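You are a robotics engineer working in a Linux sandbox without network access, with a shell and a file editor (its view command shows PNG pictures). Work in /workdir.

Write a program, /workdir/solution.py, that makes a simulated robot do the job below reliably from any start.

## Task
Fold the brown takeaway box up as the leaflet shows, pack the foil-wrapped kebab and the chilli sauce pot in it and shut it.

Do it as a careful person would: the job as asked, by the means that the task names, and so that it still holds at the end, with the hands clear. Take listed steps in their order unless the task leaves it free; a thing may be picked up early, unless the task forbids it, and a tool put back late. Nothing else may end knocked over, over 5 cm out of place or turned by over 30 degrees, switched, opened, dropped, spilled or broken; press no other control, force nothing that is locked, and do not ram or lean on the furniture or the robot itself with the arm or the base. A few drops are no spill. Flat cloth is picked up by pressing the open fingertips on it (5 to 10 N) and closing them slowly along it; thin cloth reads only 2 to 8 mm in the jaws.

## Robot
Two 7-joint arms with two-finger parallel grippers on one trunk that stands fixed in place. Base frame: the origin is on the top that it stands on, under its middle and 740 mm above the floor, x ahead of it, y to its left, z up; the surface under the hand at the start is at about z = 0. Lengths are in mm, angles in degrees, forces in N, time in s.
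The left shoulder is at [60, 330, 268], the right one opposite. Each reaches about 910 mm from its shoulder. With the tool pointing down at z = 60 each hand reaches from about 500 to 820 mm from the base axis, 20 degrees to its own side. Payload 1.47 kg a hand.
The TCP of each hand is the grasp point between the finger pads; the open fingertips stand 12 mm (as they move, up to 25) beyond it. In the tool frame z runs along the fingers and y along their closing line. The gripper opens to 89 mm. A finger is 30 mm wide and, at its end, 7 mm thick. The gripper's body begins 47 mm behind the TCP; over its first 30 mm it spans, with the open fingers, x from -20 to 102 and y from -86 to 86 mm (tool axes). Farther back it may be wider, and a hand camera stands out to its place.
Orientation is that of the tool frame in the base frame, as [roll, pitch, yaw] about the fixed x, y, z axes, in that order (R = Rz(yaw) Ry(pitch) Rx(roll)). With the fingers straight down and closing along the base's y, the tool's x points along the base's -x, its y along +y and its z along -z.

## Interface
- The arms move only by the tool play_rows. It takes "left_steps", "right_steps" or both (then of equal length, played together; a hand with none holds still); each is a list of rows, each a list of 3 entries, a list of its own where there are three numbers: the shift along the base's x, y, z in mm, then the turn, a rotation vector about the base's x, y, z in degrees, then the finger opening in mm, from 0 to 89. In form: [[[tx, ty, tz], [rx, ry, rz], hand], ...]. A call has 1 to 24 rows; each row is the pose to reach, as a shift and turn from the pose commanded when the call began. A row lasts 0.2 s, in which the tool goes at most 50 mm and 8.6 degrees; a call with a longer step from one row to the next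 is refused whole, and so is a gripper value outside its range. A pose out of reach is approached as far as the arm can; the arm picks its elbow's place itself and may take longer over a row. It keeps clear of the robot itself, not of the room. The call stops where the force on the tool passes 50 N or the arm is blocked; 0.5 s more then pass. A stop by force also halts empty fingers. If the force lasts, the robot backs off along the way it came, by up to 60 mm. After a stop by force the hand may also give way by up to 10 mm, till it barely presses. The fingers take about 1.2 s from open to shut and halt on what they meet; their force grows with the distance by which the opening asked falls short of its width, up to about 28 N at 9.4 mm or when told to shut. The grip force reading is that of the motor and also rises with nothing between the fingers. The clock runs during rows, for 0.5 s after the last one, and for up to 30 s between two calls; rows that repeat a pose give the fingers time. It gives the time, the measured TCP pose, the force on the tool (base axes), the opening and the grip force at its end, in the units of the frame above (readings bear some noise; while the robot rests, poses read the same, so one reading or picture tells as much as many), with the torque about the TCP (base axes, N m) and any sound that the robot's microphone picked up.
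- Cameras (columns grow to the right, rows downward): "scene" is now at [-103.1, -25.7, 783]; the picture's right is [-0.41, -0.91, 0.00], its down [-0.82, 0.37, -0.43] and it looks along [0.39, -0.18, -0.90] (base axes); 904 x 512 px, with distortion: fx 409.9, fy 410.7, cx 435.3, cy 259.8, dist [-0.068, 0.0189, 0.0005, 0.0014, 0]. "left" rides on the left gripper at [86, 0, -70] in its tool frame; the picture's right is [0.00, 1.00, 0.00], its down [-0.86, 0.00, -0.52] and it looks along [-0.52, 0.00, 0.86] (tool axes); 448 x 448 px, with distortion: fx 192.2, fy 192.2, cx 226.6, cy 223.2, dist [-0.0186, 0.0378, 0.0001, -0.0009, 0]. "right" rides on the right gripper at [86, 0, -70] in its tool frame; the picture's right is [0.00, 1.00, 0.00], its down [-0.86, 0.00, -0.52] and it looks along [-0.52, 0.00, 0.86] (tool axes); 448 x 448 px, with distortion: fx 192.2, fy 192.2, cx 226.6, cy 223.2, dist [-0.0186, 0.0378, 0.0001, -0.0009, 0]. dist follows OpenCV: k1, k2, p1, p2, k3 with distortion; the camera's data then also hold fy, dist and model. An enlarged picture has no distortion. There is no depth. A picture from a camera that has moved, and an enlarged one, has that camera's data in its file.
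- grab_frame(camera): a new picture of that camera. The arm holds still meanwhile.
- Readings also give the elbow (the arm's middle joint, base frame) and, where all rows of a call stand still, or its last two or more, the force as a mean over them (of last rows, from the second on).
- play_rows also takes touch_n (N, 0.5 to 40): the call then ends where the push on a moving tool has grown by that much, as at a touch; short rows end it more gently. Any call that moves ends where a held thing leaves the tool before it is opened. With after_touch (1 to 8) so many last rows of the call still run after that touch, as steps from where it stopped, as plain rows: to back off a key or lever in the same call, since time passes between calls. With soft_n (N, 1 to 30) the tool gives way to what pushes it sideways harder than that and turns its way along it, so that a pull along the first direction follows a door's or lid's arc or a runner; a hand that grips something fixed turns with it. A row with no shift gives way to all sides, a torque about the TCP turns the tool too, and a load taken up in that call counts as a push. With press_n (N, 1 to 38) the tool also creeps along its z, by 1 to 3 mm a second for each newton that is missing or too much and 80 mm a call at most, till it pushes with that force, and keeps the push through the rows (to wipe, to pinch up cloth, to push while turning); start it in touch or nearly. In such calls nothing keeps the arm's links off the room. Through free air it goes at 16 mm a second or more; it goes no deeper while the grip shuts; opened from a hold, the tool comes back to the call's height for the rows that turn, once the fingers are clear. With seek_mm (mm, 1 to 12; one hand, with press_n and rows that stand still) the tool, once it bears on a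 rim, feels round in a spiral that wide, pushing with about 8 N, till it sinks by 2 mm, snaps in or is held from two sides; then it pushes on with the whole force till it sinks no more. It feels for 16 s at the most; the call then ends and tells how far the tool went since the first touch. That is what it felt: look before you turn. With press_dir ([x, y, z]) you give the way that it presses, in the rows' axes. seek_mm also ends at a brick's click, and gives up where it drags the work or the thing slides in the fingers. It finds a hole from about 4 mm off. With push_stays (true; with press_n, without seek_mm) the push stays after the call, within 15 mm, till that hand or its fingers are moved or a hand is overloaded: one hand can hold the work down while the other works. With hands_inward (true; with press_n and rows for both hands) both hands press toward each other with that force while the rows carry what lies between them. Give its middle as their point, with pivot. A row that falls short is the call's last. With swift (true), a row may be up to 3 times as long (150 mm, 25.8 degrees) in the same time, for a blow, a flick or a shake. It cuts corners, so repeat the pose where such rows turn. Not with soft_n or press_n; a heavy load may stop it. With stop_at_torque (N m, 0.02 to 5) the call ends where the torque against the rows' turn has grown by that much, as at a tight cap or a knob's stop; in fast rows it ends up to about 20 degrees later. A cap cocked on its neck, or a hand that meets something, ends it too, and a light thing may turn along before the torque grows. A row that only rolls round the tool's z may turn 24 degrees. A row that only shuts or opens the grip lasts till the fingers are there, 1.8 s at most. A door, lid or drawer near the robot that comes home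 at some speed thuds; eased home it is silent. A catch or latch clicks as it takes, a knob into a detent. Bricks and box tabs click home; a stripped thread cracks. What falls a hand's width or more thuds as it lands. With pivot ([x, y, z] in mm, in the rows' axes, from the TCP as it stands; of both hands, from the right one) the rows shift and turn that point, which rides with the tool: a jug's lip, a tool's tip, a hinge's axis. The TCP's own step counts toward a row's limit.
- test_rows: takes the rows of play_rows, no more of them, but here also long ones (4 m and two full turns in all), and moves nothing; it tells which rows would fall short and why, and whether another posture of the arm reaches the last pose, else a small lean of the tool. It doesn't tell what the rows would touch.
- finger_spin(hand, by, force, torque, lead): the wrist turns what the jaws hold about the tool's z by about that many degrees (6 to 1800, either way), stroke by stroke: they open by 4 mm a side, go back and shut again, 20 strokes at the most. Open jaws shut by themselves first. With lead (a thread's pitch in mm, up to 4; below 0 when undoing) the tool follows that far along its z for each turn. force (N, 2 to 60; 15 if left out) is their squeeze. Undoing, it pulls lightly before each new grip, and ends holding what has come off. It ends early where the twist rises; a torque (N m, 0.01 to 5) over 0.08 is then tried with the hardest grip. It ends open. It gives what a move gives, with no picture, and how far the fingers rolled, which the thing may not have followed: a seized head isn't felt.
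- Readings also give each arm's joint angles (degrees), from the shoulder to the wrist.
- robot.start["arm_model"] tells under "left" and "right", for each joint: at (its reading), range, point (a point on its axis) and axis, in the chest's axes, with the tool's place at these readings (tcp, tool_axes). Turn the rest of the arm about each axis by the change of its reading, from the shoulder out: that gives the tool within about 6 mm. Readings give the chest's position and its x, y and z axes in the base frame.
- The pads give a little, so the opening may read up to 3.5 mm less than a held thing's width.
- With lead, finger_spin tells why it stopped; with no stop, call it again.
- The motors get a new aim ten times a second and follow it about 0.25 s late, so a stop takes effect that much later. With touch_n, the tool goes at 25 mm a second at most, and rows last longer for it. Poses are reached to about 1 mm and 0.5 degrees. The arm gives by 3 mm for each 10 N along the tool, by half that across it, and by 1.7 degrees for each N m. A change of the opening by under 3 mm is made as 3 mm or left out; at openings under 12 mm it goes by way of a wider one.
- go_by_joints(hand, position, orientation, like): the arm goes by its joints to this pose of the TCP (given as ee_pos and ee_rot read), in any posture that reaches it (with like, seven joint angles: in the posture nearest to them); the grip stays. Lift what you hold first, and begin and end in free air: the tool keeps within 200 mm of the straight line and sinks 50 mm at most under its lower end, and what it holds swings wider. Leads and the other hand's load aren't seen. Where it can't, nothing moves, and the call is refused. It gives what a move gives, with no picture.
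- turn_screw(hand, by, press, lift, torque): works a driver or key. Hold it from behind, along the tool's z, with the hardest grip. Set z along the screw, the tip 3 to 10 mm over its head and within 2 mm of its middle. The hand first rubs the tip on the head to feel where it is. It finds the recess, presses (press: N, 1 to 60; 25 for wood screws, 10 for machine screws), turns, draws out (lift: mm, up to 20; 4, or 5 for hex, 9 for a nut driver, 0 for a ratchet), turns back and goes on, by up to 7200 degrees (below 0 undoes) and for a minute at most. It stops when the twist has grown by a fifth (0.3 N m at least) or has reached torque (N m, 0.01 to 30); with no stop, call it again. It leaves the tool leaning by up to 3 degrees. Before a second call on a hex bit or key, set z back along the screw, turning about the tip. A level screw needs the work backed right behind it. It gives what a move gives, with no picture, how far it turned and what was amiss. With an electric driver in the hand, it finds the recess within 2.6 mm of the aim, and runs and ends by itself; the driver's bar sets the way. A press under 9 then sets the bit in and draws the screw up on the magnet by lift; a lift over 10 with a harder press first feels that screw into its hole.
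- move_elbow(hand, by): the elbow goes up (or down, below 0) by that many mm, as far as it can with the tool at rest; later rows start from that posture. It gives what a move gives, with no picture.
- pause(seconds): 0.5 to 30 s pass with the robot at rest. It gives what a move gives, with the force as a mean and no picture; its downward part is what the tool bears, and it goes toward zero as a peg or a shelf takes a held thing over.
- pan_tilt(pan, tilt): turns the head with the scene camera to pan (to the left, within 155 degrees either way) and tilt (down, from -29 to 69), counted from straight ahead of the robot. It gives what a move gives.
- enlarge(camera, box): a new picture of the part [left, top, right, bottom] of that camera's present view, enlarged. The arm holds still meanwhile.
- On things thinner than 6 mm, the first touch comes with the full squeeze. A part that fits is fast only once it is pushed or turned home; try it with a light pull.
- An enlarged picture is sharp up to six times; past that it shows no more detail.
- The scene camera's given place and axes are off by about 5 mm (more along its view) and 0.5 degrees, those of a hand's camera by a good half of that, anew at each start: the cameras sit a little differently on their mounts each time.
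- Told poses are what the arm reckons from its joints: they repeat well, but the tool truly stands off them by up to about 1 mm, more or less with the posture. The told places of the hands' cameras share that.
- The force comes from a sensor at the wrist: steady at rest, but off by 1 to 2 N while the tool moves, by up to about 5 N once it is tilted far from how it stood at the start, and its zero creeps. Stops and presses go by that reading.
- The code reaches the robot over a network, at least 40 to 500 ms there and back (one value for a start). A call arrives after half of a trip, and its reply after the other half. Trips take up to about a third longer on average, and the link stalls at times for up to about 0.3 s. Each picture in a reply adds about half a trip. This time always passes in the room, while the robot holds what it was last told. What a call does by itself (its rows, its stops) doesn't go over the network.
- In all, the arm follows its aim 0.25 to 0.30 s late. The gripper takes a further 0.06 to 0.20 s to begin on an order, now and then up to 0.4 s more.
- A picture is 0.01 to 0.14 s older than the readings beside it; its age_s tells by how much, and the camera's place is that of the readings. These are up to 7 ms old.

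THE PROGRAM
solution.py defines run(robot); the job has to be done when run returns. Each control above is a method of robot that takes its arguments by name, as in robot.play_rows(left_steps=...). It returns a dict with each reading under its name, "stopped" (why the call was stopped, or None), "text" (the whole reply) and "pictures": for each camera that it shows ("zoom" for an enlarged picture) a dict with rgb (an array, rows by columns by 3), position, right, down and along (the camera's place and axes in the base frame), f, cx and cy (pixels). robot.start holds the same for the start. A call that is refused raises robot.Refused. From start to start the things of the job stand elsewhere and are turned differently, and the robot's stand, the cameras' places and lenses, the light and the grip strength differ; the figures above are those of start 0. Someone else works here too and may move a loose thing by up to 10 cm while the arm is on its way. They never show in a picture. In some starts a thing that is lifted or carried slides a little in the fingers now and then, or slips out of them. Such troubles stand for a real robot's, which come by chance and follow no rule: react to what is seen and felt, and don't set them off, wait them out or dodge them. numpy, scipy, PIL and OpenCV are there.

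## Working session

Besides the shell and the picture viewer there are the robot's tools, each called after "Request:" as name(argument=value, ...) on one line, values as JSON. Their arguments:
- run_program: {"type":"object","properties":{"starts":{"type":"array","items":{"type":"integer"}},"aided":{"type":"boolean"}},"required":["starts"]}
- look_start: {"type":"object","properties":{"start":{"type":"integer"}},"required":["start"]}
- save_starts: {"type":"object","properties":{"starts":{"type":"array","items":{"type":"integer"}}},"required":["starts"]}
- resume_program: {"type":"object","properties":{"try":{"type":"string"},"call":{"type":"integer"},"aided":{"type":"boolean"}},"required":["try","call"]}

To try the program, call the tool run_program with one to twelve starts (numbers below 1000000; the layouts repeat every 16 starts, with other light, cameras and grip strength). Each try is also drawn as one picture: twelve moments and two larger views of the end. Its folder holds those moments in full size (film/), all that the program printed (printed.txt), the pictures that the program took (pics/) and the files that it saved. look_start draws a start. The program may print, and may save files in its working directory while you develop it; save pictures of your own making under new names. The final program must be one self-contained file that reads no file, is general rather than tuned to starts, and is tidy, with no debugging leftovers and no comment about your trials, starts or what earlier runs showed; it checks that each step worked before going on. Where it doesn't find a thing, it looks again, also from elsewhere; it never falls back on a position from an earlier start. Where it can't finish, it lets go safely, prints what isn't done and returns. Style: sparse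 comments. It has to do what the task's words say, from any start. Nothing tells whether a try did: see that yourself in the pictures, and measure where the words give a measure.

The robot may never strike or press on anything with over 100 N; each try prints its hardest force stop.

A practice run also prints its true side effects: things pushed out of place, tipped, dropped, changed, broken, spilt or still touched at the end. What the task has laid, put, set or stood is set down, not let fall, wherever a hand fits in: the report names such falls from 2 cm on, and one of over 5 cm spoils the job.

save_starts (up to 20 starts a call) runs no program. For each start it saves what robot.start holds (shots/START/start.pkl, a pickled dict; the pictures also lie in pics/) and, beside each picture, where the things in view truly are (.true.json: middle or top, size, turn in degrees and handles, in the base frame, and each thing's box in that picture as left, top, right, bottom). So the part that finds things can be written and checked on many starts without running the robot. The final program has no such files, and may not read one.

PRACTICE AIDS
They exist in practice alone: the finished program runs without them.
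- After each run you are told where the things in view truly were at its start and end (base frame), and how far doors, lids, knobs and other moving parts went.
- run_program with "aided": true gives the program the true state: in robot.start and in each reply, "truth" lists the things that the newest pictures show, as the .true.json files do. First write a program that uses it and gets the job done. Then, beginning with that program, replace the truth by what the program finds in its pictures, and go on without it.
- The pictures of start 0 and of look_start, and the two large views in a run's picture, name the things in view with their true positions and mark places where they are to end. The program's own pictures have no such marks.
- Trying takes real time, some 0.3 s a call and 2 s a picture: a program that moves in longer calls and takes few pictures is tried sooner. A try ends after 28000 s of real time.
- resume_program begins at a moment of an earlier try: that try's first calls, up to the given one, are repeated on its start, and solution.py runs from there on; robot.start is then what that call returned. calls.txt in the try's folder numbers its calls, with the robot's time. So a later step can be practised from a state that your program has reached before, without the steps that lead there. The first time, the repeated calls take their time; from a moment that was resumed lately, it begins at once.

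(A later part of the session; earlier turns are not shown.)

View /workdir/runs/003_start0/pics/001_zoom.png

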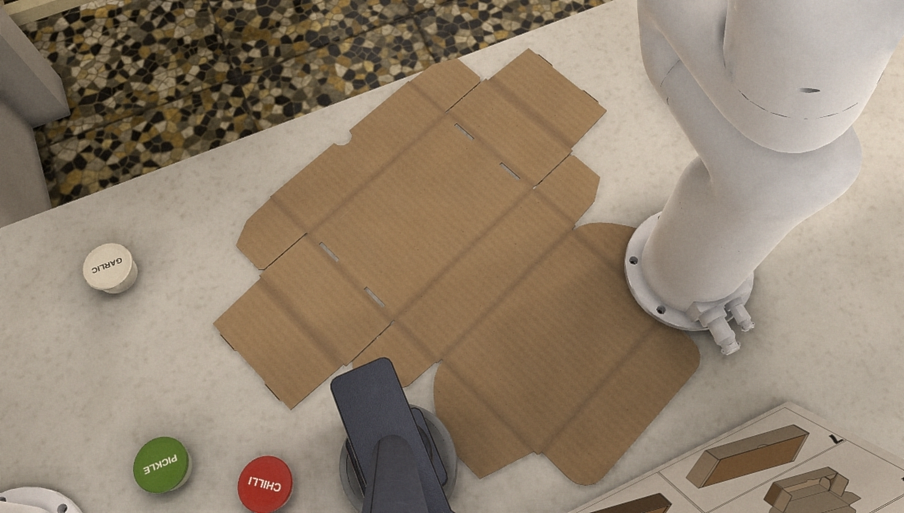

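View /workdir/runs/003_start0/pics/003_scene.png

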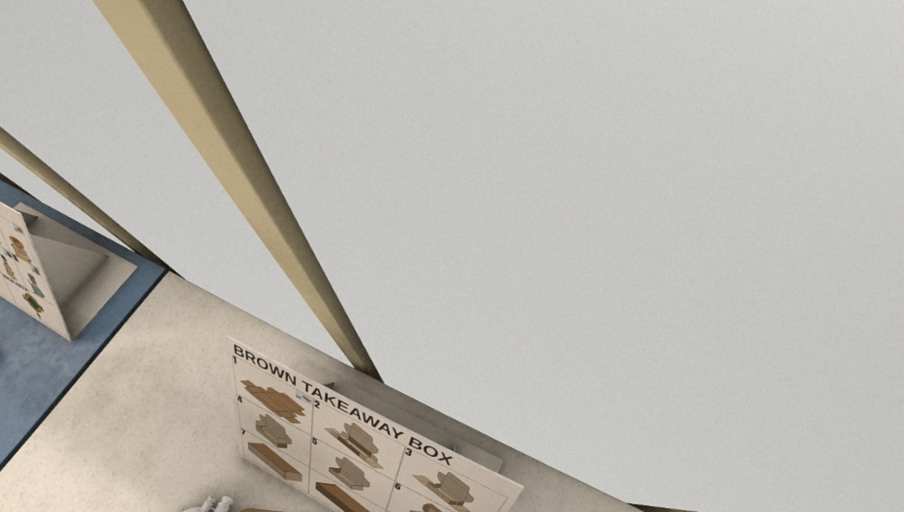

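View /workdir/runs/003_start0/film.png

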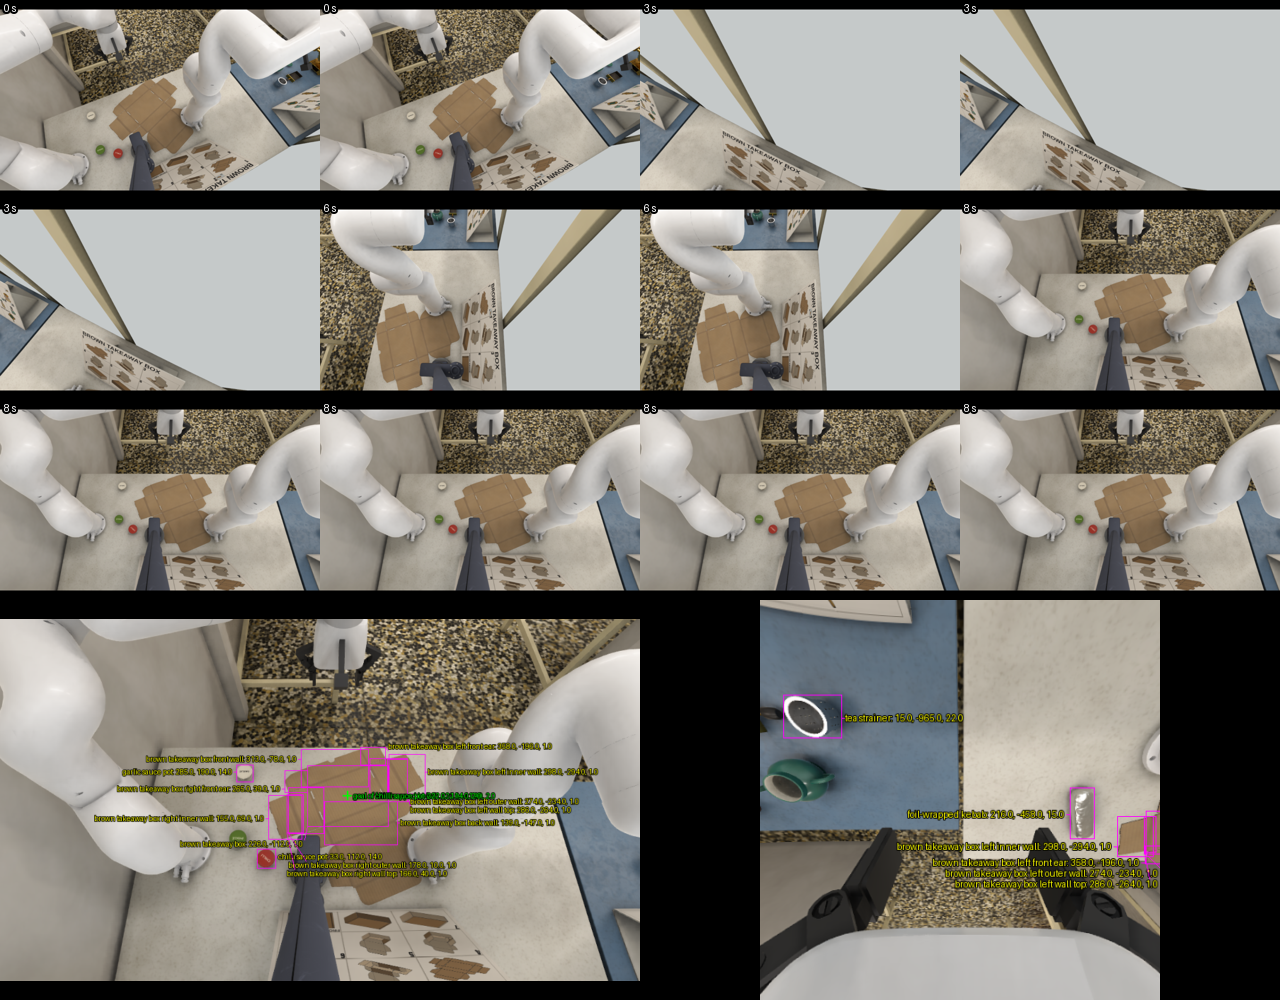

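```bash
cd /workdir; cat > solution.py <<'EOF'
import numpy as np, json, pickle
def run(robot):
    r = robot.pan_tilt(pan=-90, tilt=69)
    r = robot.grab_frame(camera='scene')
    for b in ([380,200,530,300],[380,280,530,380],[380,360,530,460],[380,430,530,512]):
        r = robot.enlarge(camera='scene', box=b)
    r = robot.pan_tilt(pan=0, tilt=69)
    r = robot.enlarge(camera='scene', box=[360,170,620,420])
    pickle.dump(r, open('r.pkl','wb'))
    print(r['text'])
EOF
```

```text
(no output)
```

Request:
run_program(starts=[0], aided=true)

```text
start 0: the program ran to its end; ended at 6 s after 8 calls; force stops 0; side effects: none; picture: runs/004_start0/film.png
truly, at the start (base frame, mm): brown takeaway box middle [226.0, -112.0, 1.0], turned 112.0 degrees; foil-wrapped kebab middle [216.0, -458.0, 15.0], turned -158.0 degrees; brown takeaway box inside top [222.0, -114.0, 2.0], turned 112.0 degrees; chilli sauce pot middle [33.0, 112.0, 14.0], turned 53.0 degrees; brown takeaway box front wall middle [313.0, -78.0, 1.0], turned to 0.0 degrees (shut 90.0, open 0.0); brown takeaway box left front ear middle [358.0, -196.0, 1.0], turned to -0.0 degrees (shut 90.0, open 0.0); brown takeaway box right front ear middle [265.0, 39.0, 1.0], turned to -0.0 degrees (shut 90.0, open 0.0); tea strainer middle [15.0, -965.0, 22.0], turned 90.0 degrees; brown takeaway box left outer wall middle [274.0, -234.0, 1.0], turned to 0.0 degrees (shut 90.0, open 0.0); brown takeaway box right outer wall middle [178.0, 10.0, 1.0], turned to 0.0 degrees (shut 90.0, open 0.0); brown takeaway box left wall top middle [286.0, -264.0, 1.0], turned to 0.0 degrees (shut 90.0, open 0.0); brown takeaway box right wall top middle [166.0, 40.0, 1.0], turned to 0.0 degrees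 (shut 90.0, open 0.0); brown takeaway box left inner wall middle [298.0, -294.0, 1.0], turned to 0.0 degrees (shut 90.0, open 0.0); garlic sauce pot middle [285.0, 190.0, 14.0], turned 90.0 degrees; brown takeaway box back wall middle [139.0, -147.0, 1.0], turned to -0.0 degrees (shut 90.0, open 0.0); brown takeaway box right inner wall middle [155.0, 69.0, 1.0], turned to 0.0 degrees (shut 90.0, open 0.0)
truly, at the end (base frame, mm): brown takeaway box middle [226.0, -112.0, 1.0], turned 112.0 degrees; foil-wrapped kebab middle [216.0, -458.0, 15.0], turned -158.0 degrees; brown takeaway box inside top [222.0, -114.0, 2.0], turned 112.0 degrees; chilli sauce pot middle [33.0, 112.0, 14.0], turned 53.0 degrees; brown takeaway box front wall middle [313.0, -78.0, 1.0], turned to 0.0 degrees (shut 90.0, open 0.0); brown takeaway box left front ear middle [358.0, -196.0, 1.0], turned to -0.0 degrees (shut 90.0, open 0.0); brown takeaway box right front ear middle [265.0, 39.0, 1.0], turned to -0.0 degrees (shut 90.0, open 0.0); tea strainer middle [15.0, -965.0, 22.0], turned 90.0 degrees; brown takeaway box left outer wall middle [274.0, -234.0, 1.0], turned to 0.0 degrees (shut 90.0, open 0.0); brown takeaway box right outer wall middle [178.0, 10.0, 1.0], turned to 0.0 degrees (shut 90.0, open 0.0); brown takeaway box left wall top middle [286.0, -264.0, 1.0], turned to 0.0 degrees (shut 90.0, open 0.0); brown takeaway box right wall top middle [166.0, 40.0, 1.0], turned to 0.0 degrees (shut 90.0, open 0.0); brown takeaway box left inner wall middle [298.0, -294.0, 1.0], turned to 0.0 degrees (shut 90.0, open 0.0); garlic sauce pot middle [285.0, 190.0, 14.0], turned 90.0 degrees; brown takeaway box back wall middle [139.0, -147.0, 1.0], turned to -0.0 degrees (shut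 90.0, open 0.0); brown takeaway box right inner wall middle [155.0, 69.0, 1.0], turned to 0.0 degrees (shut 90.0, open 0.0)
truly, parts that move: brown takeaway box front wall turns from 90 (shut) to 0 (open) degrees: 0 at the start, 0 to 0 on the way, 0 at the end; brown takeaway box left front ear turns from 90 (shut) to 0 (open) degrees: -0 at the start, -0 to -0 on the way, -0 at the end; brown takeaway box right front ear turns from 90 (shut) to 0 (open) degrees: -0 at the start, -0 to -0 on the way, -0 at the end; brown takeaway box left outer wall turns from 90 (shut) to 0 (open) degrees: 0 at the start, 0 to 0 on the way, 0 at the end; brown takeaway box right outer wall turns from 90 (shut) to 0 (open) degrees: 0 at the start, 0 to 0 on the way, 0 at the end; brown takeaway box left wall top turns from 90 (shut) to 0 (open) degrees: 0 at the start, 0 to 0 on the way, 0 at the end; brown takeaway box right wall top turns from 90 (shut) to 0 (open) degrees: 0 at the start, 0 to 0 on the way, 0 at the end; brown takeaway box left inner wall turns from 90 (shut) to 0 (open) degrees: 0 at the start, 0 to 0 on the way, 0 at the end
2.02 times; it has an f, cx and cy of its own
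```

```bash
cd /workdir; ls runs/004_start0 runs/004_start0/pics; python3 -c "
import cv2,glob,numpy as np
fs=sorted(glob.glob('runs/004_start0/pics/*zoom.png'))
for f in fs: print(f,cv2.imread(f).shape)
"; cat runs/004_start0/pics/003_zoom.json
```

```text
runs/004_start0:
calls.txt
film
film.png
pics
printed.txt
r.pkl
solution.py

runs/004_start0/pics:
000_left.json
000_left.png
000_right.json
000_right.png
000_scene.json
000_scene.png
002_scene.json
002_scene.png
003_zoom.json
003_zoom.png
004_zoom.json
004_zoom.png
005_zoom.json
005_zoom.png
006_zoom.json
006_zoom.png
008_zoom.json
008_zoom.png
runs/004_start0/pics/003_zoom.png (513, 904, 3)
runs/004_start0/pics/004_zoom.png (513, 904, 3)
runs/004_start0/pics/005_zoom.png (513, 904, 3)
runs/004_start0/pics/006_zoom.png (513, 904, 3)
runs/004_start0/pics/008_zoom.png (513, 904, 3)
{"position": [-159.9, -57.3, 779.0], "right": [-1.0, -0.0015, 0.0], "down": [-0.0014, 0.9317, -0.3633], "along": [0.0006, -0.3633, -0.9317], "f": 2098.2, "cx": 350.7, "cy": 306.8, "age_s": 0.093}
```

View /workdir/runs/004_start0/pics/002_scene.png

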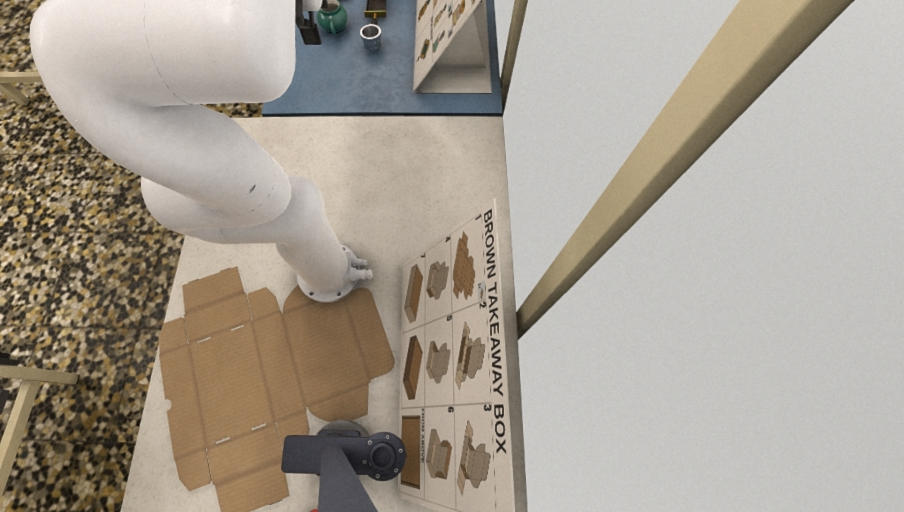

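```bash
cd /workdir; cat > cam.py <<'EOF'
import numpy as np, cv2, json
def load(f):
    c=json.load(open(f[:-4]+'.json')); c['rgb']=cv2.imread(f)[:,:,::-1]
    for k in ('position','right','down','along'): c[k]=np.array(c[k],float)
    return c
def proj(c,P):
    d=np.asarray(P,float)-c['position']
    z=d@c['along']; x=d@c['right']/z; y=d@c['down']/z
    if c.get('dist') is not None:
        k1,k2,p1,p2,k3=c['dist']; r2=x*x+y*y; s=1+k1*r2+k2*r2*r2+k3*r2**3
        x,y=x*s+2*p1*x*y+p2*(r2+2*x*x), y*s+p1*(r2+2*y*y)+2*p2*x*y
    return np.stack([c['cx']+c['f']*x,c['cy']+c.get('fy',c['f'])*y],-1)
def ray(c,uv):
    K=np.array([[c['f'],0,c['cx']],[0,c.get('fy',c['f']),c['cy']],[0,0,1]])
    d=np.array(c['dist'],float) if c.get('dist') is not None else np.zeros(5)
    p=cv2.undistortPoints(np.array(uv,float).reshape(-1,1,2),K,d).reshape(-1,2)
    return p[:,:1]*c['right']+p[:,1:]*c['down']+c['along']
def hit(c,uv,z):
    r=ray(c,uv); return c['position']+r*((z-c['position'][2])/r[:,2:])
def warp(c,O,U,V,w,h):
    g=np.array(O)+np.arange(w)[None,:,None]*np.array(U)+np.arange(h)[:,None,None]*np.array(V)
    m=proj(c,g).astype(np.float32)
    return cv2.remap(np.ascontiguousarray(c['rgb']),m[...,0],m[...,1],cv2.INTER_CUBIC)
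EOF
python3 -c "
from cam import *
c=load('runs/004_start0/pics/002_scene.png')
print(hit(c,[[403,262],[398,488]],0), hit(c,[[495,198]],265))
b=hit(c,[[403,262],[398,488]],0); t=hit(c,[[495,198]],265)[0]
up=t-b[0]; up[1]=0
O=np.array([t[0],b[0][1]-10,265.]); 
out=None
for i in (3,4,5,6):
    z=load(f'runs/004_start0/pics/00{i}_zoom.png')
    w=warp(z,O,[0,1/4,0],-up/np.linalg.norm(up)/4,1760,1140)
    out=w if out is None else np.where(out.sum(2,keepdims=True)>150,out,w)
cv2.imwrite('tmp/leaf.png',out[:,:,::-1])
"
```

```text
[[ -93.60868942 -356.1610303     0.        ]
 [ -96.12201932   55.66836769    0.        ]] [[-244.99270284 -352.799022    265.        ]]
```

View /workdir/tmp/leaf.png

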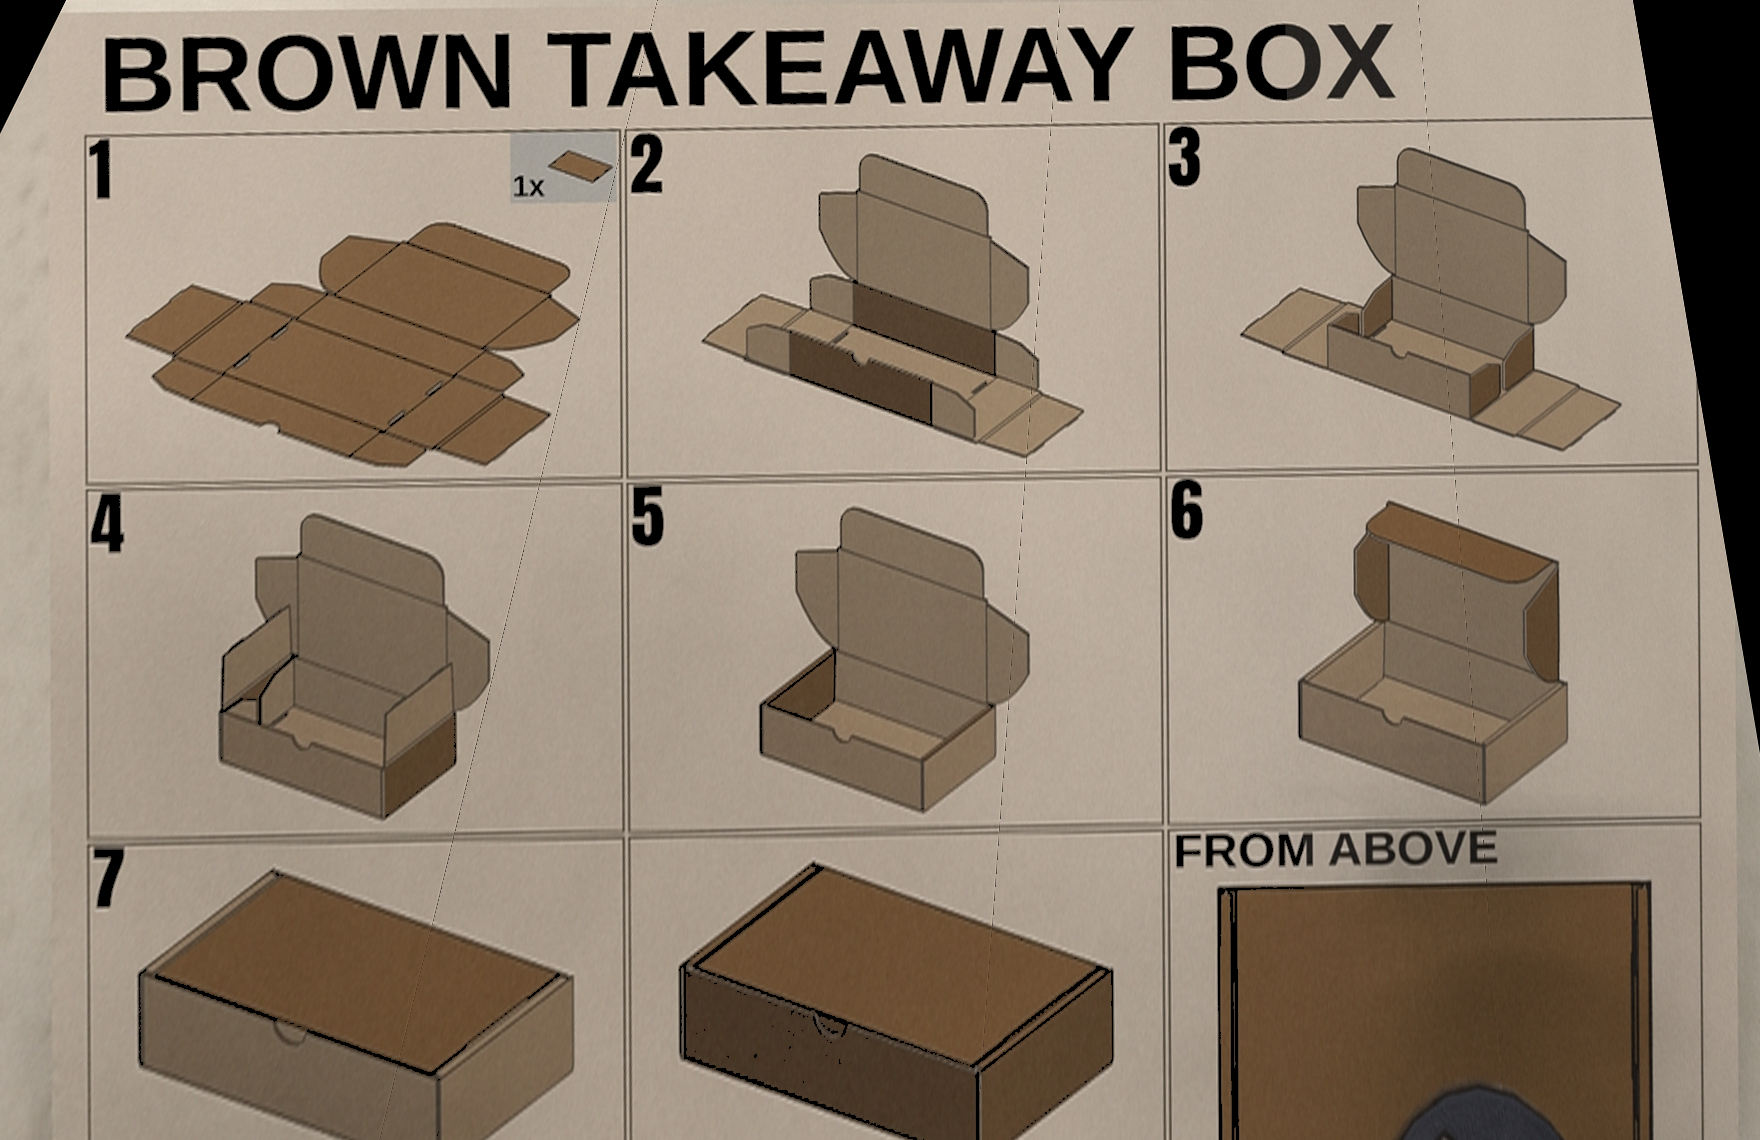

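```bash
cd /workdir; python3 -c "
from cam import *
import pickle
r=pickle.load(open('runs/004_start0/r.pkl','rb'))
for t in r.get('truth',[]): print({k:v for k,v in t.items() if k!='box'})
z=load('runs/003_start0/pics/001_zoom.png')
a=np.radians(22); X=np.array([np.cos(a),np.sin(a),0]); Y=np.array([-np.sin(a),np.cos(a),0]); C=np.array([226,-112,2.])
s=3
w=warp(z,C+X*150+Y*250,-Y/s,-X/s,500*s,480*s).copy()
for x in range(-320,151,20):
    cv2.line(w,(0,(150-x)*s),(12,(150-x)*s),(0,0,255),1); cv2.putText(w,str(x),(14,(150-x)*s+4),0,0.45,(0,0,255),1)
for y in range(-240,250,20):
    cv2.line(w,((250-y)*s,0),((250-y)*s,12),(0,0,255),1); cv2.putText(w,str(y),((250-y)*s-12,26),0,0.45,(0,0,255),1)
cv2.imwrite('tmp/blank.png',w[:,:,::-1])
"
```

```text
{'name': 'brown takeaway box', 'centre': [226.0, -112.0, 1.0], 'size': [201.0, 127.0, 2.0], 'yaw': 112.0, 'tilt': 0, 'foot_top_z': [0.0, 2.0]}
{'name': 'foil-wrapped kebab', 'centre': [216.0, -458.0, 15.0], 'size': [140.0, 40.0, 30.0], 'yaw': -158.0, 'tilt': 0, 'foot_top_z': [0.0, 30.0]}
{'name': 'brown takeaway box inside', 'top': [222.0, -114.0, 2.0], 'size': [162.0, 101.0], 'yaw': 112.0}
{'name': 'chilli sauce pot', 'centre': [33.0, 112.0, 14.0], 'size': [47.0, 47.0, 28.0], 'yaw': 53.0, 'tilt': 0, 'foot_top_z': [0.0, 28.0]}
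{'name': 'brown takeaway box front wall', 'centre': [313.0, -78.0, 1.0], 'moves': 'turns', 'axis': [0.37, -0.93, 0.0], 'pivot': [285.0, -89.0, 1.0], 'now': 0.0, 'shut_open': [90.0, 0.0]}
{'name': 'brown takeaway box left front ear', 'centre': [358.0, -196.0, 1.0], 'handles': [[363.0, -219.0, 1.0]], 'moves': 'turns', 'axis': [-0.93, -0.37, 0.0], 'pivot': [350.0, -169.0, 1.0], 'now': -0.0, 'shut_open': [90.0, 0.0]}
{'name': 'brown takeaway box right front ear', 'centre': [265.0, 39.0, 1.0], 'handles': [[253.0, 59.0, 1.0]], 'moves': 'turns', 'axis': [0.93, 0.37, 0.0], 'pivot': [278.0, 14.0, 1.0], 'now': -0.0, 'shut_open': [90.0, 0.0]}
{'name': 'tea strainer', 'centre': [15.0, -965.0, 22.0], 'size': [53.0, 53.0, 44.0], 'yaw': 90.0, 'tilt': 0, 'foot_top_z': [0.0, 44.0]}
{'name': 'brown takeaway box left outer wall', 'centre': [274.0, -234.0, 1.0], 'moves': 'turns', 'axis': [-0.93, -0.37, 0.0], 'pivot': [263.0, -206.0, 1.0], 'now': 0.0, 'shut_open': [90.0, 0.0]}
{'name': 'brown takeaway box right outer wall', 'centre': [178.0, 10.0, 1.0], 'moves': 'turns', 'axis': [0.93, 0.37, 0.0], 'pivot': [189.0, -18.0, 1.0], 'now': 0.0, 'shut_open': [90.0, 0.0]}
{'name': 'brown takeaway box left wall top', 'centre': [286.0, -264.0, 1.0], 'moves': 'turns', 'axis': [-0.93, -0.37, 0.0], 'pivot': [285.0, -262.0, 1.0], 'now': 0.0, 'shut_open': [90.0, 0.0]}
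{'name': 'brown takeaway box right wall top', 'centre': [166.0, 40.0, 1.0], 'moves': 'turns', 'axis': [0.93, 0.37, 0.0], 'pivot': [167.0, 37.0, 1.0], 'now': 0.0, 'shut_open': [90.0, 0.0]}
{'name': 'brown takeaway box left inner wall', 'centre': [298.0, -294.0, 1.0], 'handles': [[306.0, -314.0, 1.0]], 'moves': 'turns', 'axis': [-0.93, -0.37, 0.0], 'pivot': [287.0, -266.0, 1.0], 'now': 0.0, 'shut_open': [90.0, 0.0]}
{'name': 'garlic sauce pot', 'centre': [285.0, 190.0, 14.0], 'size': [47.0, 47.0, 28.0], 'yaw': 90.0, 'tilt': 0, 'foot_top_z': [0.0, 28.0]}
{'name': 'brown takeaway box back wall', 'centre': [139.0, -147.0, 1.0], 'moves': 'turns', 'axis': [-0.37, 0.93, 0.0], 'pivot': [167.0, -136.0, 1.0], 'now': -0.0, 'shut_open': [90.0, 0.0]}
{'name': 'brown takeaway box right inner wall', 'centre': [155.0, 69.0, 1.0], 'handles': [[147.0, 90.0, 1.0]], 'moves': 'turns', 'axis': [0.93, 0.37, 0.0], 'pivot': [165.0, 42.0, 1.0], 'now': 0.0, 'shut_open': [90.0, 0.0]}
```

View /workdir/tmp/blank.png

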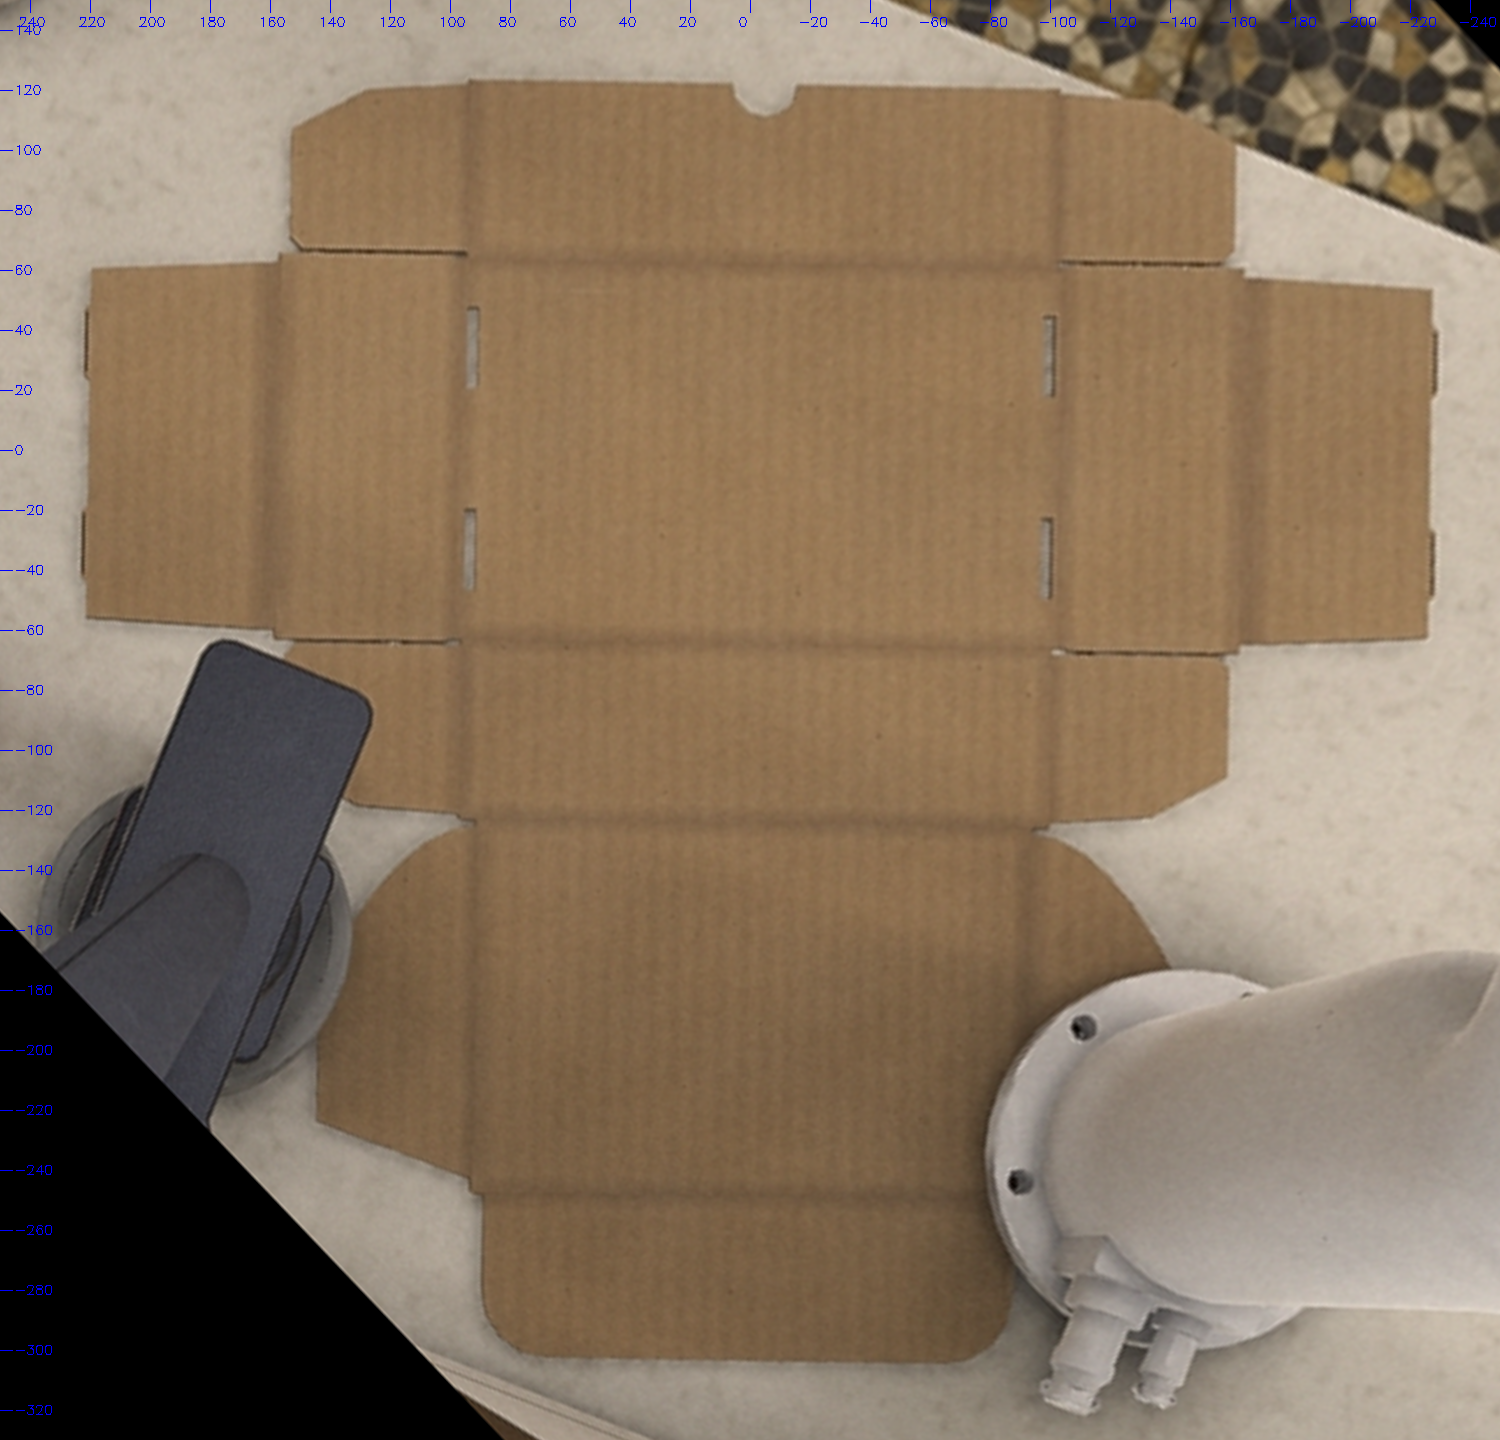

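```bash
cd /workdir; cat > lib0.py <<'EOF'
import numpy as np, json, pickle, cv2
from scipy.spatial.transform import Rotation as Rot
EX,EY,EZ=np.eye(3)
def unit(v): v=np.asarray(v,float); return v/np.linalg.norm(v)
def rot(axis,deg): return Rot.from_rotvec(unit(axis)*np.radians(deg)).as_matrix()
def frame(z,x):
    z=unit(z); x=unit(np.asarray(x,float)-z*np.dot(x,z)); return np.column_stack([x,np.cross(z,x),z])
def rvec(R): return np.degrees(Rot.from_matrix(R).as_rotvec())
def down(yaw): return frame(-EZ,rot(EZ,yaw)@EX)
class Bot:
    def __init__(s,robot):
        s.r=robot; s.last=robot.start; s.cmd={}; s.n=0
        for h in ('left','right'):
            s.cmd[h]=[*s.meas(h),min(89,max(0,s.last[h+'_grip_width']))]
            if s.cmd[h][2]<4: s.cmd[h][2]=0
        s.truth={}; s.note(s.last)
    def note(s,r):
        if 'left_ee_pos' in r: s.last=r
        for t in r.get('truth') or []: s.truth[t['name'].replace('brown takeaway box ','')]=t
        return r
    def meas(s,h):
        return np.array(s.last[h+'_ee_pos'],float),Rot.from_euler('xyz',s.last[h+'_ee_rot'],degrees=True).as_matrix()
    def sync(s,h): s.cmd[h][:2]=s.meas(h)
    def call(s,name,**k): return s.note(getattr(s.r,name)(**k))
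    def dense(s,paths,step,turn):
        n=max(len(p) for p in paths.values()); out={h:[] for h in paths}; cur={h:s.cmd[h] for h in paths}
        for i in range(n):
            tg={}
            for h,p in paths.items():
                w=p[min(i,len(p)-1)]
                tg[h]=[cur[h][0] if w[0] is None else np.asarray(w[0],float),cur[h][1] if w[1] is None else w[1],cur[h][2] if len(w)<3 or w[2] is None else w[2]]
            m=max(1,*[int(np.ceil(max(np.linalg.norm(tg[h][0]-cur[h][0])/step,np.linalg.norm(rvec(tg[h][1]@cur[h][1].T))/turn)-1e-6)) for h in paths])
            for h in paths:
                rv=np.radians(rvec(tg[h][1]@cur[h][1].T))
                for j in range(1,m+1):
                    f=j/m; out[h].append([cur[h][0]+f*(tg[h][0]-cur[h][0]),Rot.from_rotvec(f*rv).as_matrix()@cur[h][1],tg[h][2]])
            cur=tg
        return out
    def rows(s,h,ps):
        p0,R0,_=s.cmd[h]
        return [[[float(v) for v in p-p0],[float(v) for v in rvec(R@R0.T)],float(g)] for p,R,g in ps]
    def go(s,left=None,right=None,step=40,turn=8,**k):
        paths={h:p for h,p in (('left',left),('right',right)) if p is not None}
        d=s.dense(paths,step,turn); n=len(next(iter(d.values()))); per=int(np.ceil(n/np.ceil(n/min(24,int(170/turn)))))
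        for i in range(0,n,per):
            r=s.call('play_rows',**{h+'_steps':s.rows(h,d[h][i:i+per]) for h in d},**k)
            for h in d:
                s.cmd[h]=list(d[h][i:i+per][-1])
                e=np.linalg.norm(s.meas(h)[0]-s.cmd[h][0]); ea=np.linalg.norm(rvec(s.meas(h)[1]@s.cmd[h][1].T))
                if r['stopped'] or 'press_n' in k or 'soft_n' in k: s.sync(h)
                elif e>4 or ea>2: print('OFF',h,round(e,1),round(ea,1),s.extra(r))
            if r['stopped']:
                if 'touch_n' not in k: print('STOP',r['stopped'])
                break
        x=s.extra(r)
        if x: print('  [%.1f]'%r['time_s'],x)
        return r
    def extra(s,r):
        return ' | '.join(l for l in r['text'].split('\n') if not l.startswith(('left_','right_','chest','head pan','time_s')))
    def show(s,tag,hs=('left','right')):
        r=s.last
        print(tag,'t',r['time_s'],*['%s p%s f%s g%s'%(h[0],r[h+'_ee_pos'],r[h+'_contact_force'],r[h+'_grip_width']) for h in hs])
EOF
cat > mk.sh <<'EOF'
#!/bin/bash
cd /workdir; cat lib0.py - > solution.py
EOF
chmod +x mk.sh; ./mk.sh <<'EOF'
def run(robot):
    b=Bot(robot)
    r=b.go(left=[([330,120,150],down(180),0)])
    print(r['text']); print(r.keys()); print(r.get('pictures',{}).keys())
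    r=b.go(left=[([330,120,60],down(180),0)]+[(None,None)]*3)
    r=b.go(left=[([330,120,15],down(180),0)],touch_n=2,step=3)
    print(r['text'],r['stopped'])
    r=b.call('pause',seconds=0.5); b.show('touch')
    b.go(left=[([330,120,150],None)])
    r=b.call('go_by_joints',hand='right',position=[380,-150,200],orientation=[180,0,180]); b.sync('right')
    print(r['text'])
    t=robot.test_rows(right_steps=b.rows('right',b.dense({'right':[([380,120,150],down(0))]},30,20)['right']))
    print(t['text'], t.keys())
EOF
```

```text
(no output)
```

Request:
run_program(starts=[0], aided=true)

```text
start 0: the program ran to its end; ended at 16 s after 7 calls; force stops 0; side effects: none; picture: runs/005_start0/film.png
truly, at the start (base frame, mm): brown takeaway box middle [226.0, -112.0, 1.0], turned 112.0 degrees; foil-wrapped kebab middle [216.0, -458.0, 15.0], turned -158.0 degrees; brown takeaway box inside top [222.0, -114.0, 2.0], turned 112.0 degrees; chilli sauce pot middle [33.0, 112.0, 14.0], turned 53.0 degrees; brown takeaway box front wall middle [313.0, -78.0, 1.0], turned to 0.0 degrees (shut 90.0, open 0.0); brown takeaway box left front ear middle [358.0, -196.0, 1.0], turned to -0.0 degrees (shut 90.0, open 0.0); brown takeaway box right front ear middle [265.0, 39.0, 1.0], turned to -0.0 degrees (shut 90.0, open 0.0); tea strainer middle [15.0, -965.0, 22.0], turned 90.0 degrees; brown takeaway box left outer wall middle [274.0, -234.0, 1.0], turned to 0.0 degrees (shut 90.0, open 0.0); brown takeaway box right outer wall middle [178.0, 10.0, 1.0], turned to 0.0 degrees (shut 90.0, open 0.0); brown takeaway box left wall top middle [286.0, -264.0, 1.0], turned to 0.0 degrees (shut 90.0, open 0.0); brown takeaway box right wall top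 middle [166.0, 40.0, 1.0], turned to 0.0 degrees (shut 90.0, open 0.0); brown takeaway box left inner wall middle [298.0, -294.0, 1.0], turned to 0.0 degrees (shut 90.0, open 0.0); garlic sauce pot middle [285.0, 190.0, 14.0], turned 90.0 degrees; brown takeaway box back wall middle [139.0, -147.0, 1.0], turned to -0.0 degrees (shut 90.0, open 0.0); brown takeaway box right inner wall middle [155.0, 69.0, 1.0], turned to 0.0 degrees (shut 90.0, open 0.0)
truly, at the end (base frame, mm): brown takeaway box middle [226.0, -112.0, 1.0], turned 112.0 degrees; foil-wrapped kebab middle [216.0, -458.0, 15.0], turned -158.0 degrees; brown takeaway box inside top [222.0, -114.0, 2.0], turned 112.0 degrees; chilli sauce pot middle [33.0, 112.0, 14.0], turned 53.0 degrees; garlic sauce pot middle [285.0, 190.0, 14.0], turned 90.0 degrees; brown takeaway box right front ear middle [265.0, 39.0, 1.0], turned to -0.0 degrees (shut 90.0, open 0.0); brown takeaway box left front ear middle [358.0, -196.0, 1.0], turned to -0.0 degrees (shut 90.0, open 0.0); brown takeaway box front wall middle [313.0, -78.0, 1.0], turned to 0.0 degrees (shut 90.0, open 0.0); brown takeaway box right wall top middle [166.0, 40.0, 1.0], turned to 0.0 degrees (shut 90.0, open 0.0); brown takeaway box right inner wall middle [155.0, 69.0, 1.0], turned to 0.0 degrees (shut 90.0, open 0.0); brown takeaway box right outer wall middle [178.0, 10.0, 1.0], turned to 0.0 degrees (shut 90.0, open 0.0); brown takeaway box left outer wall middle [274.0, -234.0, 1.0], turned to 0.0 degrees (shut 90.0, open 0.0); brown takeaway box left wall top middle [286.0, -264.0, 1.0], turned to 0.0 degrees (shut 90.0, open 0.0); brown takeaway box left inner wall middle [298.0, -294.0, 1.0], turned to 0.0 degrees (shut 90.0,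 open 0.0); pickle pot middle [85.0, 190.0, 14.0], turned 90.0 degrees; brown takeaway box left back ear middle [187.0, -264.0, 1.0], turned to 0.0 degrees (shut 90.0, open 0.0)
truly, parts that move: brown takeaway box front wall turns from 90 (shut) to 0 (open) degrees: 0 at the start, 0 to 0 on the way, 0 at the end; brown takeaway box left front ear turns from 90 (shut) to 0 (open) degrees: -0 at the start, -0 to -0 on the way, -0 at the end; brown takeaway box right front ear turns from 90 (shut) to 0 (open) degrees: -0 at the start, -0 to -0 on the way, -0 at the end; brown takeaway box left outer wall turns from 90 (shut) to 0 (open) degrees: 0 at the start, 0 to 0 on the way, 0 at the end; brown takeaway box right outer wall turns from 90 (shut) to 0 (open) degrees: 0 at the start, 0 to 0 on the way, 0 at the end; brown takeaway box left wall top turns from 90 (shut) to 0 (open) degrees: 0 at the start, 0 to 0 on the way, 0 at the end; brown takeaway box right wall top turns from 90 (shut) to 0 (open) degrees: 0 at the start, 0 to 0 on the way, 0 at the end; brown takeaway box left inner wall turns from 90 (shut) to 0 (open) degrees: 0 at the start, 0 to 0 on the way, 0 at the end
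hand): the force on the tool changed by as much as was asked; the commanded pose now lies on the row's line, as far along as the tool got
time_s: 7.3
left_ee_pos: [330.2, 119.8, 24.5]
left_ee_rot: [179.9, 0.0, 179.9]
left_contact_force: [0.0, -0.3, 0.2]
left_wrist_torque: [0.05, 0.01, 0.0]
left_grip_width: 0.0
left_finger_force: 22.9
left_joint angles: [38.8, 2.4, -0.8, 155.3, -0.1, 22.4, -142.1]
left_elbow: [110.9, 289.8, 559.0]
right_ee_pos: [68.4, -730.5, 260.4]
right_ee_rot: [180.0, 0.0, -180.0]
right_contact_force: [0.0, 0.0, 0.0]
right_wrist_torque: [0.0, 0.0, 0.0]
right_grip_width: 88.8
right_finger_force: 0.1
right_joint angles: [-87.8, -14.4, -0.9, 126.6, -0.2, 67.8, 91.4]
right_elbow: [58.1, -307.9, 564.8]
left joints allow a turn about the tool's z of: [30.0, -320.0]
chest position: [-0.0, 0.0, 267.9]
chest axes: [[1.0, 0.0, 0.0], [0.0, 1.0, 0.0], [0.0, 0.0, 1.0]]
head pan, tilt: [-24.3, 64.8]
stopped in row 14 (left hand): the force on the tool changed by as much as was asked; the commanded pose now lies on the row's line, as far along as the tool got stopped in row 14 (left hand): the force on the tool changed by as much as was asked; the commanded pose now lies on the row's line, as far along as the tool got
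touch t 8.6 l p[330.2, 119.8, 24.5] f[0.0, -0.2, 0.5] g0.0 r p[68.4, -730.5, 260.4] f[0.0, 0.1, -0.1] g88.8
  [10.1] left joints allow a turn about the tool's z of: [40.0, -360.0]
time_s: 15.7
left_ee_pos: [329.7, 119.5, 150.1]
left_ee_rot: [179.9, 0.0, 179.9]
left_contact_force: [-0.2, -0.2, 0.0]
left_wrist_torque: [0.04, -0.02, 0.0]
left_grip_width: 0.0
left_finger_force: 22.7
left_joint angles: [38.5, -18.5, -0.5, 149.4, -0.3, 49.1, -141.9]
left_elbow: [25.9, 357.0, 562.8]
right_ee_pos: [379.7, -150.1, 199.9]
right_ee_rot: [-180.0, 0.2, -179.7]
right_contact_force: [-0.2, -0.2, 0.0]
right_wrist_torque: [0.04, -0.04, -0.01]
right_grip_width: 88.8
right_finger_force: 0.1
right_joint angles: [44.7, -18.6, -14.4, 140.1, -5.5, 58.0, -146.3]
right_elbow: [37.0, -371.1, 562.0]
chest position: [-0.0, 0.0, 267.9]
chest axes: [[1.0, 0.0, 0.0], [0.0, 1.0, 0.0], [0.0, 0.0, 1.0]]
head pan, tilt: [-24.3, 64.8]
right hand would fall short: row 6, 7, 8, 9, 10 (row 6: joint 7 at its end (1 is at the shoulder); short by 22.0 mm and 15.0 degrees; no clear posture reaches the last pose from here; it does with the tool turned by [0.0, 15.0, 0.0] degrees about the base axes) dict_keys(['stopped', 'text', 'right hand would fall short', 'truth', 'pictures'])
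```

```bash
cd /workdir; head -c 2500 runs/005_start0/printed.txt; ls runs/005_start0/pics; cat runs/005_start0/calls.txt
```

```text
  [1.9] left joints allow a turn about the tool's z of: [40.0, -360.0]
time_s: 1.9
left_ee_pos: [329.7, 120.4, 149.7]
left_ee_rot: [-180.0, 0.0, 179.9]
left_contact_force: [-0.5, 0.2, -0.2]
left_wrist_torque: [-0.03, -0.08, 0.0]
left_grip_width: 0.0
left_finger_force: 22.3
left_joint angles: [38.9, -18.7, -1.1, 149.6, -0.4, 49.0, -141.9]
left_elbow: [26.0, 359.1, 562.0]
right_ee_pos: [68.5, -730.5, 260.4]
right_ee_rot: [180.0, 0.0, -180.0]
right_contact_force: [-0.1, 0.0, 0.0]
right_wrist_torque: [0.0, -0.01, 0.0]
right_grip_width: 88.8
right_finger_force: 0.0
right_joint angles: [-87.8, -14.4, -0.9, 126.6, -0.2, 67.8, 91.4]
right_elbow: [58.1, -307.9, 564.8]
left joints allow a turn about the tool's z of: [40.0, -360.0]
chest position: [-0.0, 0.0, 267.9]
chest axes: [[1.0, 0.0, 0.0], [0.0, 1.0, 0.0], [0.0, 0.0, 1.0]]
head pan, tilt: [-24.3, 64.8]
dict_keys(['stopped', 'text', 'time_s', 'left_ee_pos', 'left_ee_rot', 'left_contact_force', 'left_wrist_torque', 'left_grip_width', 'left_finger_force', 'left_joint angles', 'left_elbow', 'right_ee_pos', 'right_ee_rot', 'right_contact_force', 'right_wrist_torque', 'right_grip_width', 'right_finger_force', 'right_joint angles', 'right_elbow', "left joints allow a turn about the tool's z of", 'chest position', 'chest axes', 'head pan, tilt', 'truth', 'pictures'])
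dict_keys([])
  [3.9] left joints allow a turn about the tool's z of: [30.0, -320.0]
  [7.3] left joints allow a turn about the tool's z of: [30.0, -320.0] | stopped in row 14 (left hand): the force on the tool changed by as much as was asked; the commanded pose now lies on the row's line, as far along as the tool got
time_s: 7.3
left_ee_pos: [330.2, 119.8, 24.5]
left_ee_rot: [179.9, 0.0, 179.9]
left_contact_force: [0.0, -0.3, 0.2]
left_wrist_torque: [0.05, 0.01, 0.0]
left_grip_width: 0.0
left_finger_force: 22.9
left_joint angles: [38.8, 2.4, -0.8, 155.3, -0.1, 22.4, -142.1]
left_elbow: [110.9, 289.8, 559.0]
right_ee_pos: [68.4, -730.5, 260.4]
right_ee_rot: [180.0, 0.0, -180.0]
right_contact_force: [0.0, 0.0, 0.0]
right_wrist_torque: [0.0, 0.0, 0.0]
right_grip_width: 88.8
right_finger_force: 0.1
right_joint angles: [-87.8, -14.4, -0.9, 126.6, -0.2, 67.8, 91.4]
right_elbow: [58.1, -307.9, 564.8]
left joints allow a turn about the tool's z of: [30.0, -320.0]
chest position: [-0.0, 0.0, 267.9]
chest axes: [[1.0, 0.0, 0.0], [0.0, 1.0, 0.0], [0.0, 0.0, 1.0]]
head pan, tilt: [-24.3, 64.8]
stopped in row 14 (left hand): the force on the tool changed by as much as000_left.json
000_left.png
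000_right.json
000_right.png
000_scene.json
000_scene.png
1 1.9 s play_rows
2 3.9 s play_rows
3 7.3 s play_rows
4 8.6 s pause
5 10.1 s play_rows
6 15.7 s go_by_joints
7 15.9 s test_rows
```

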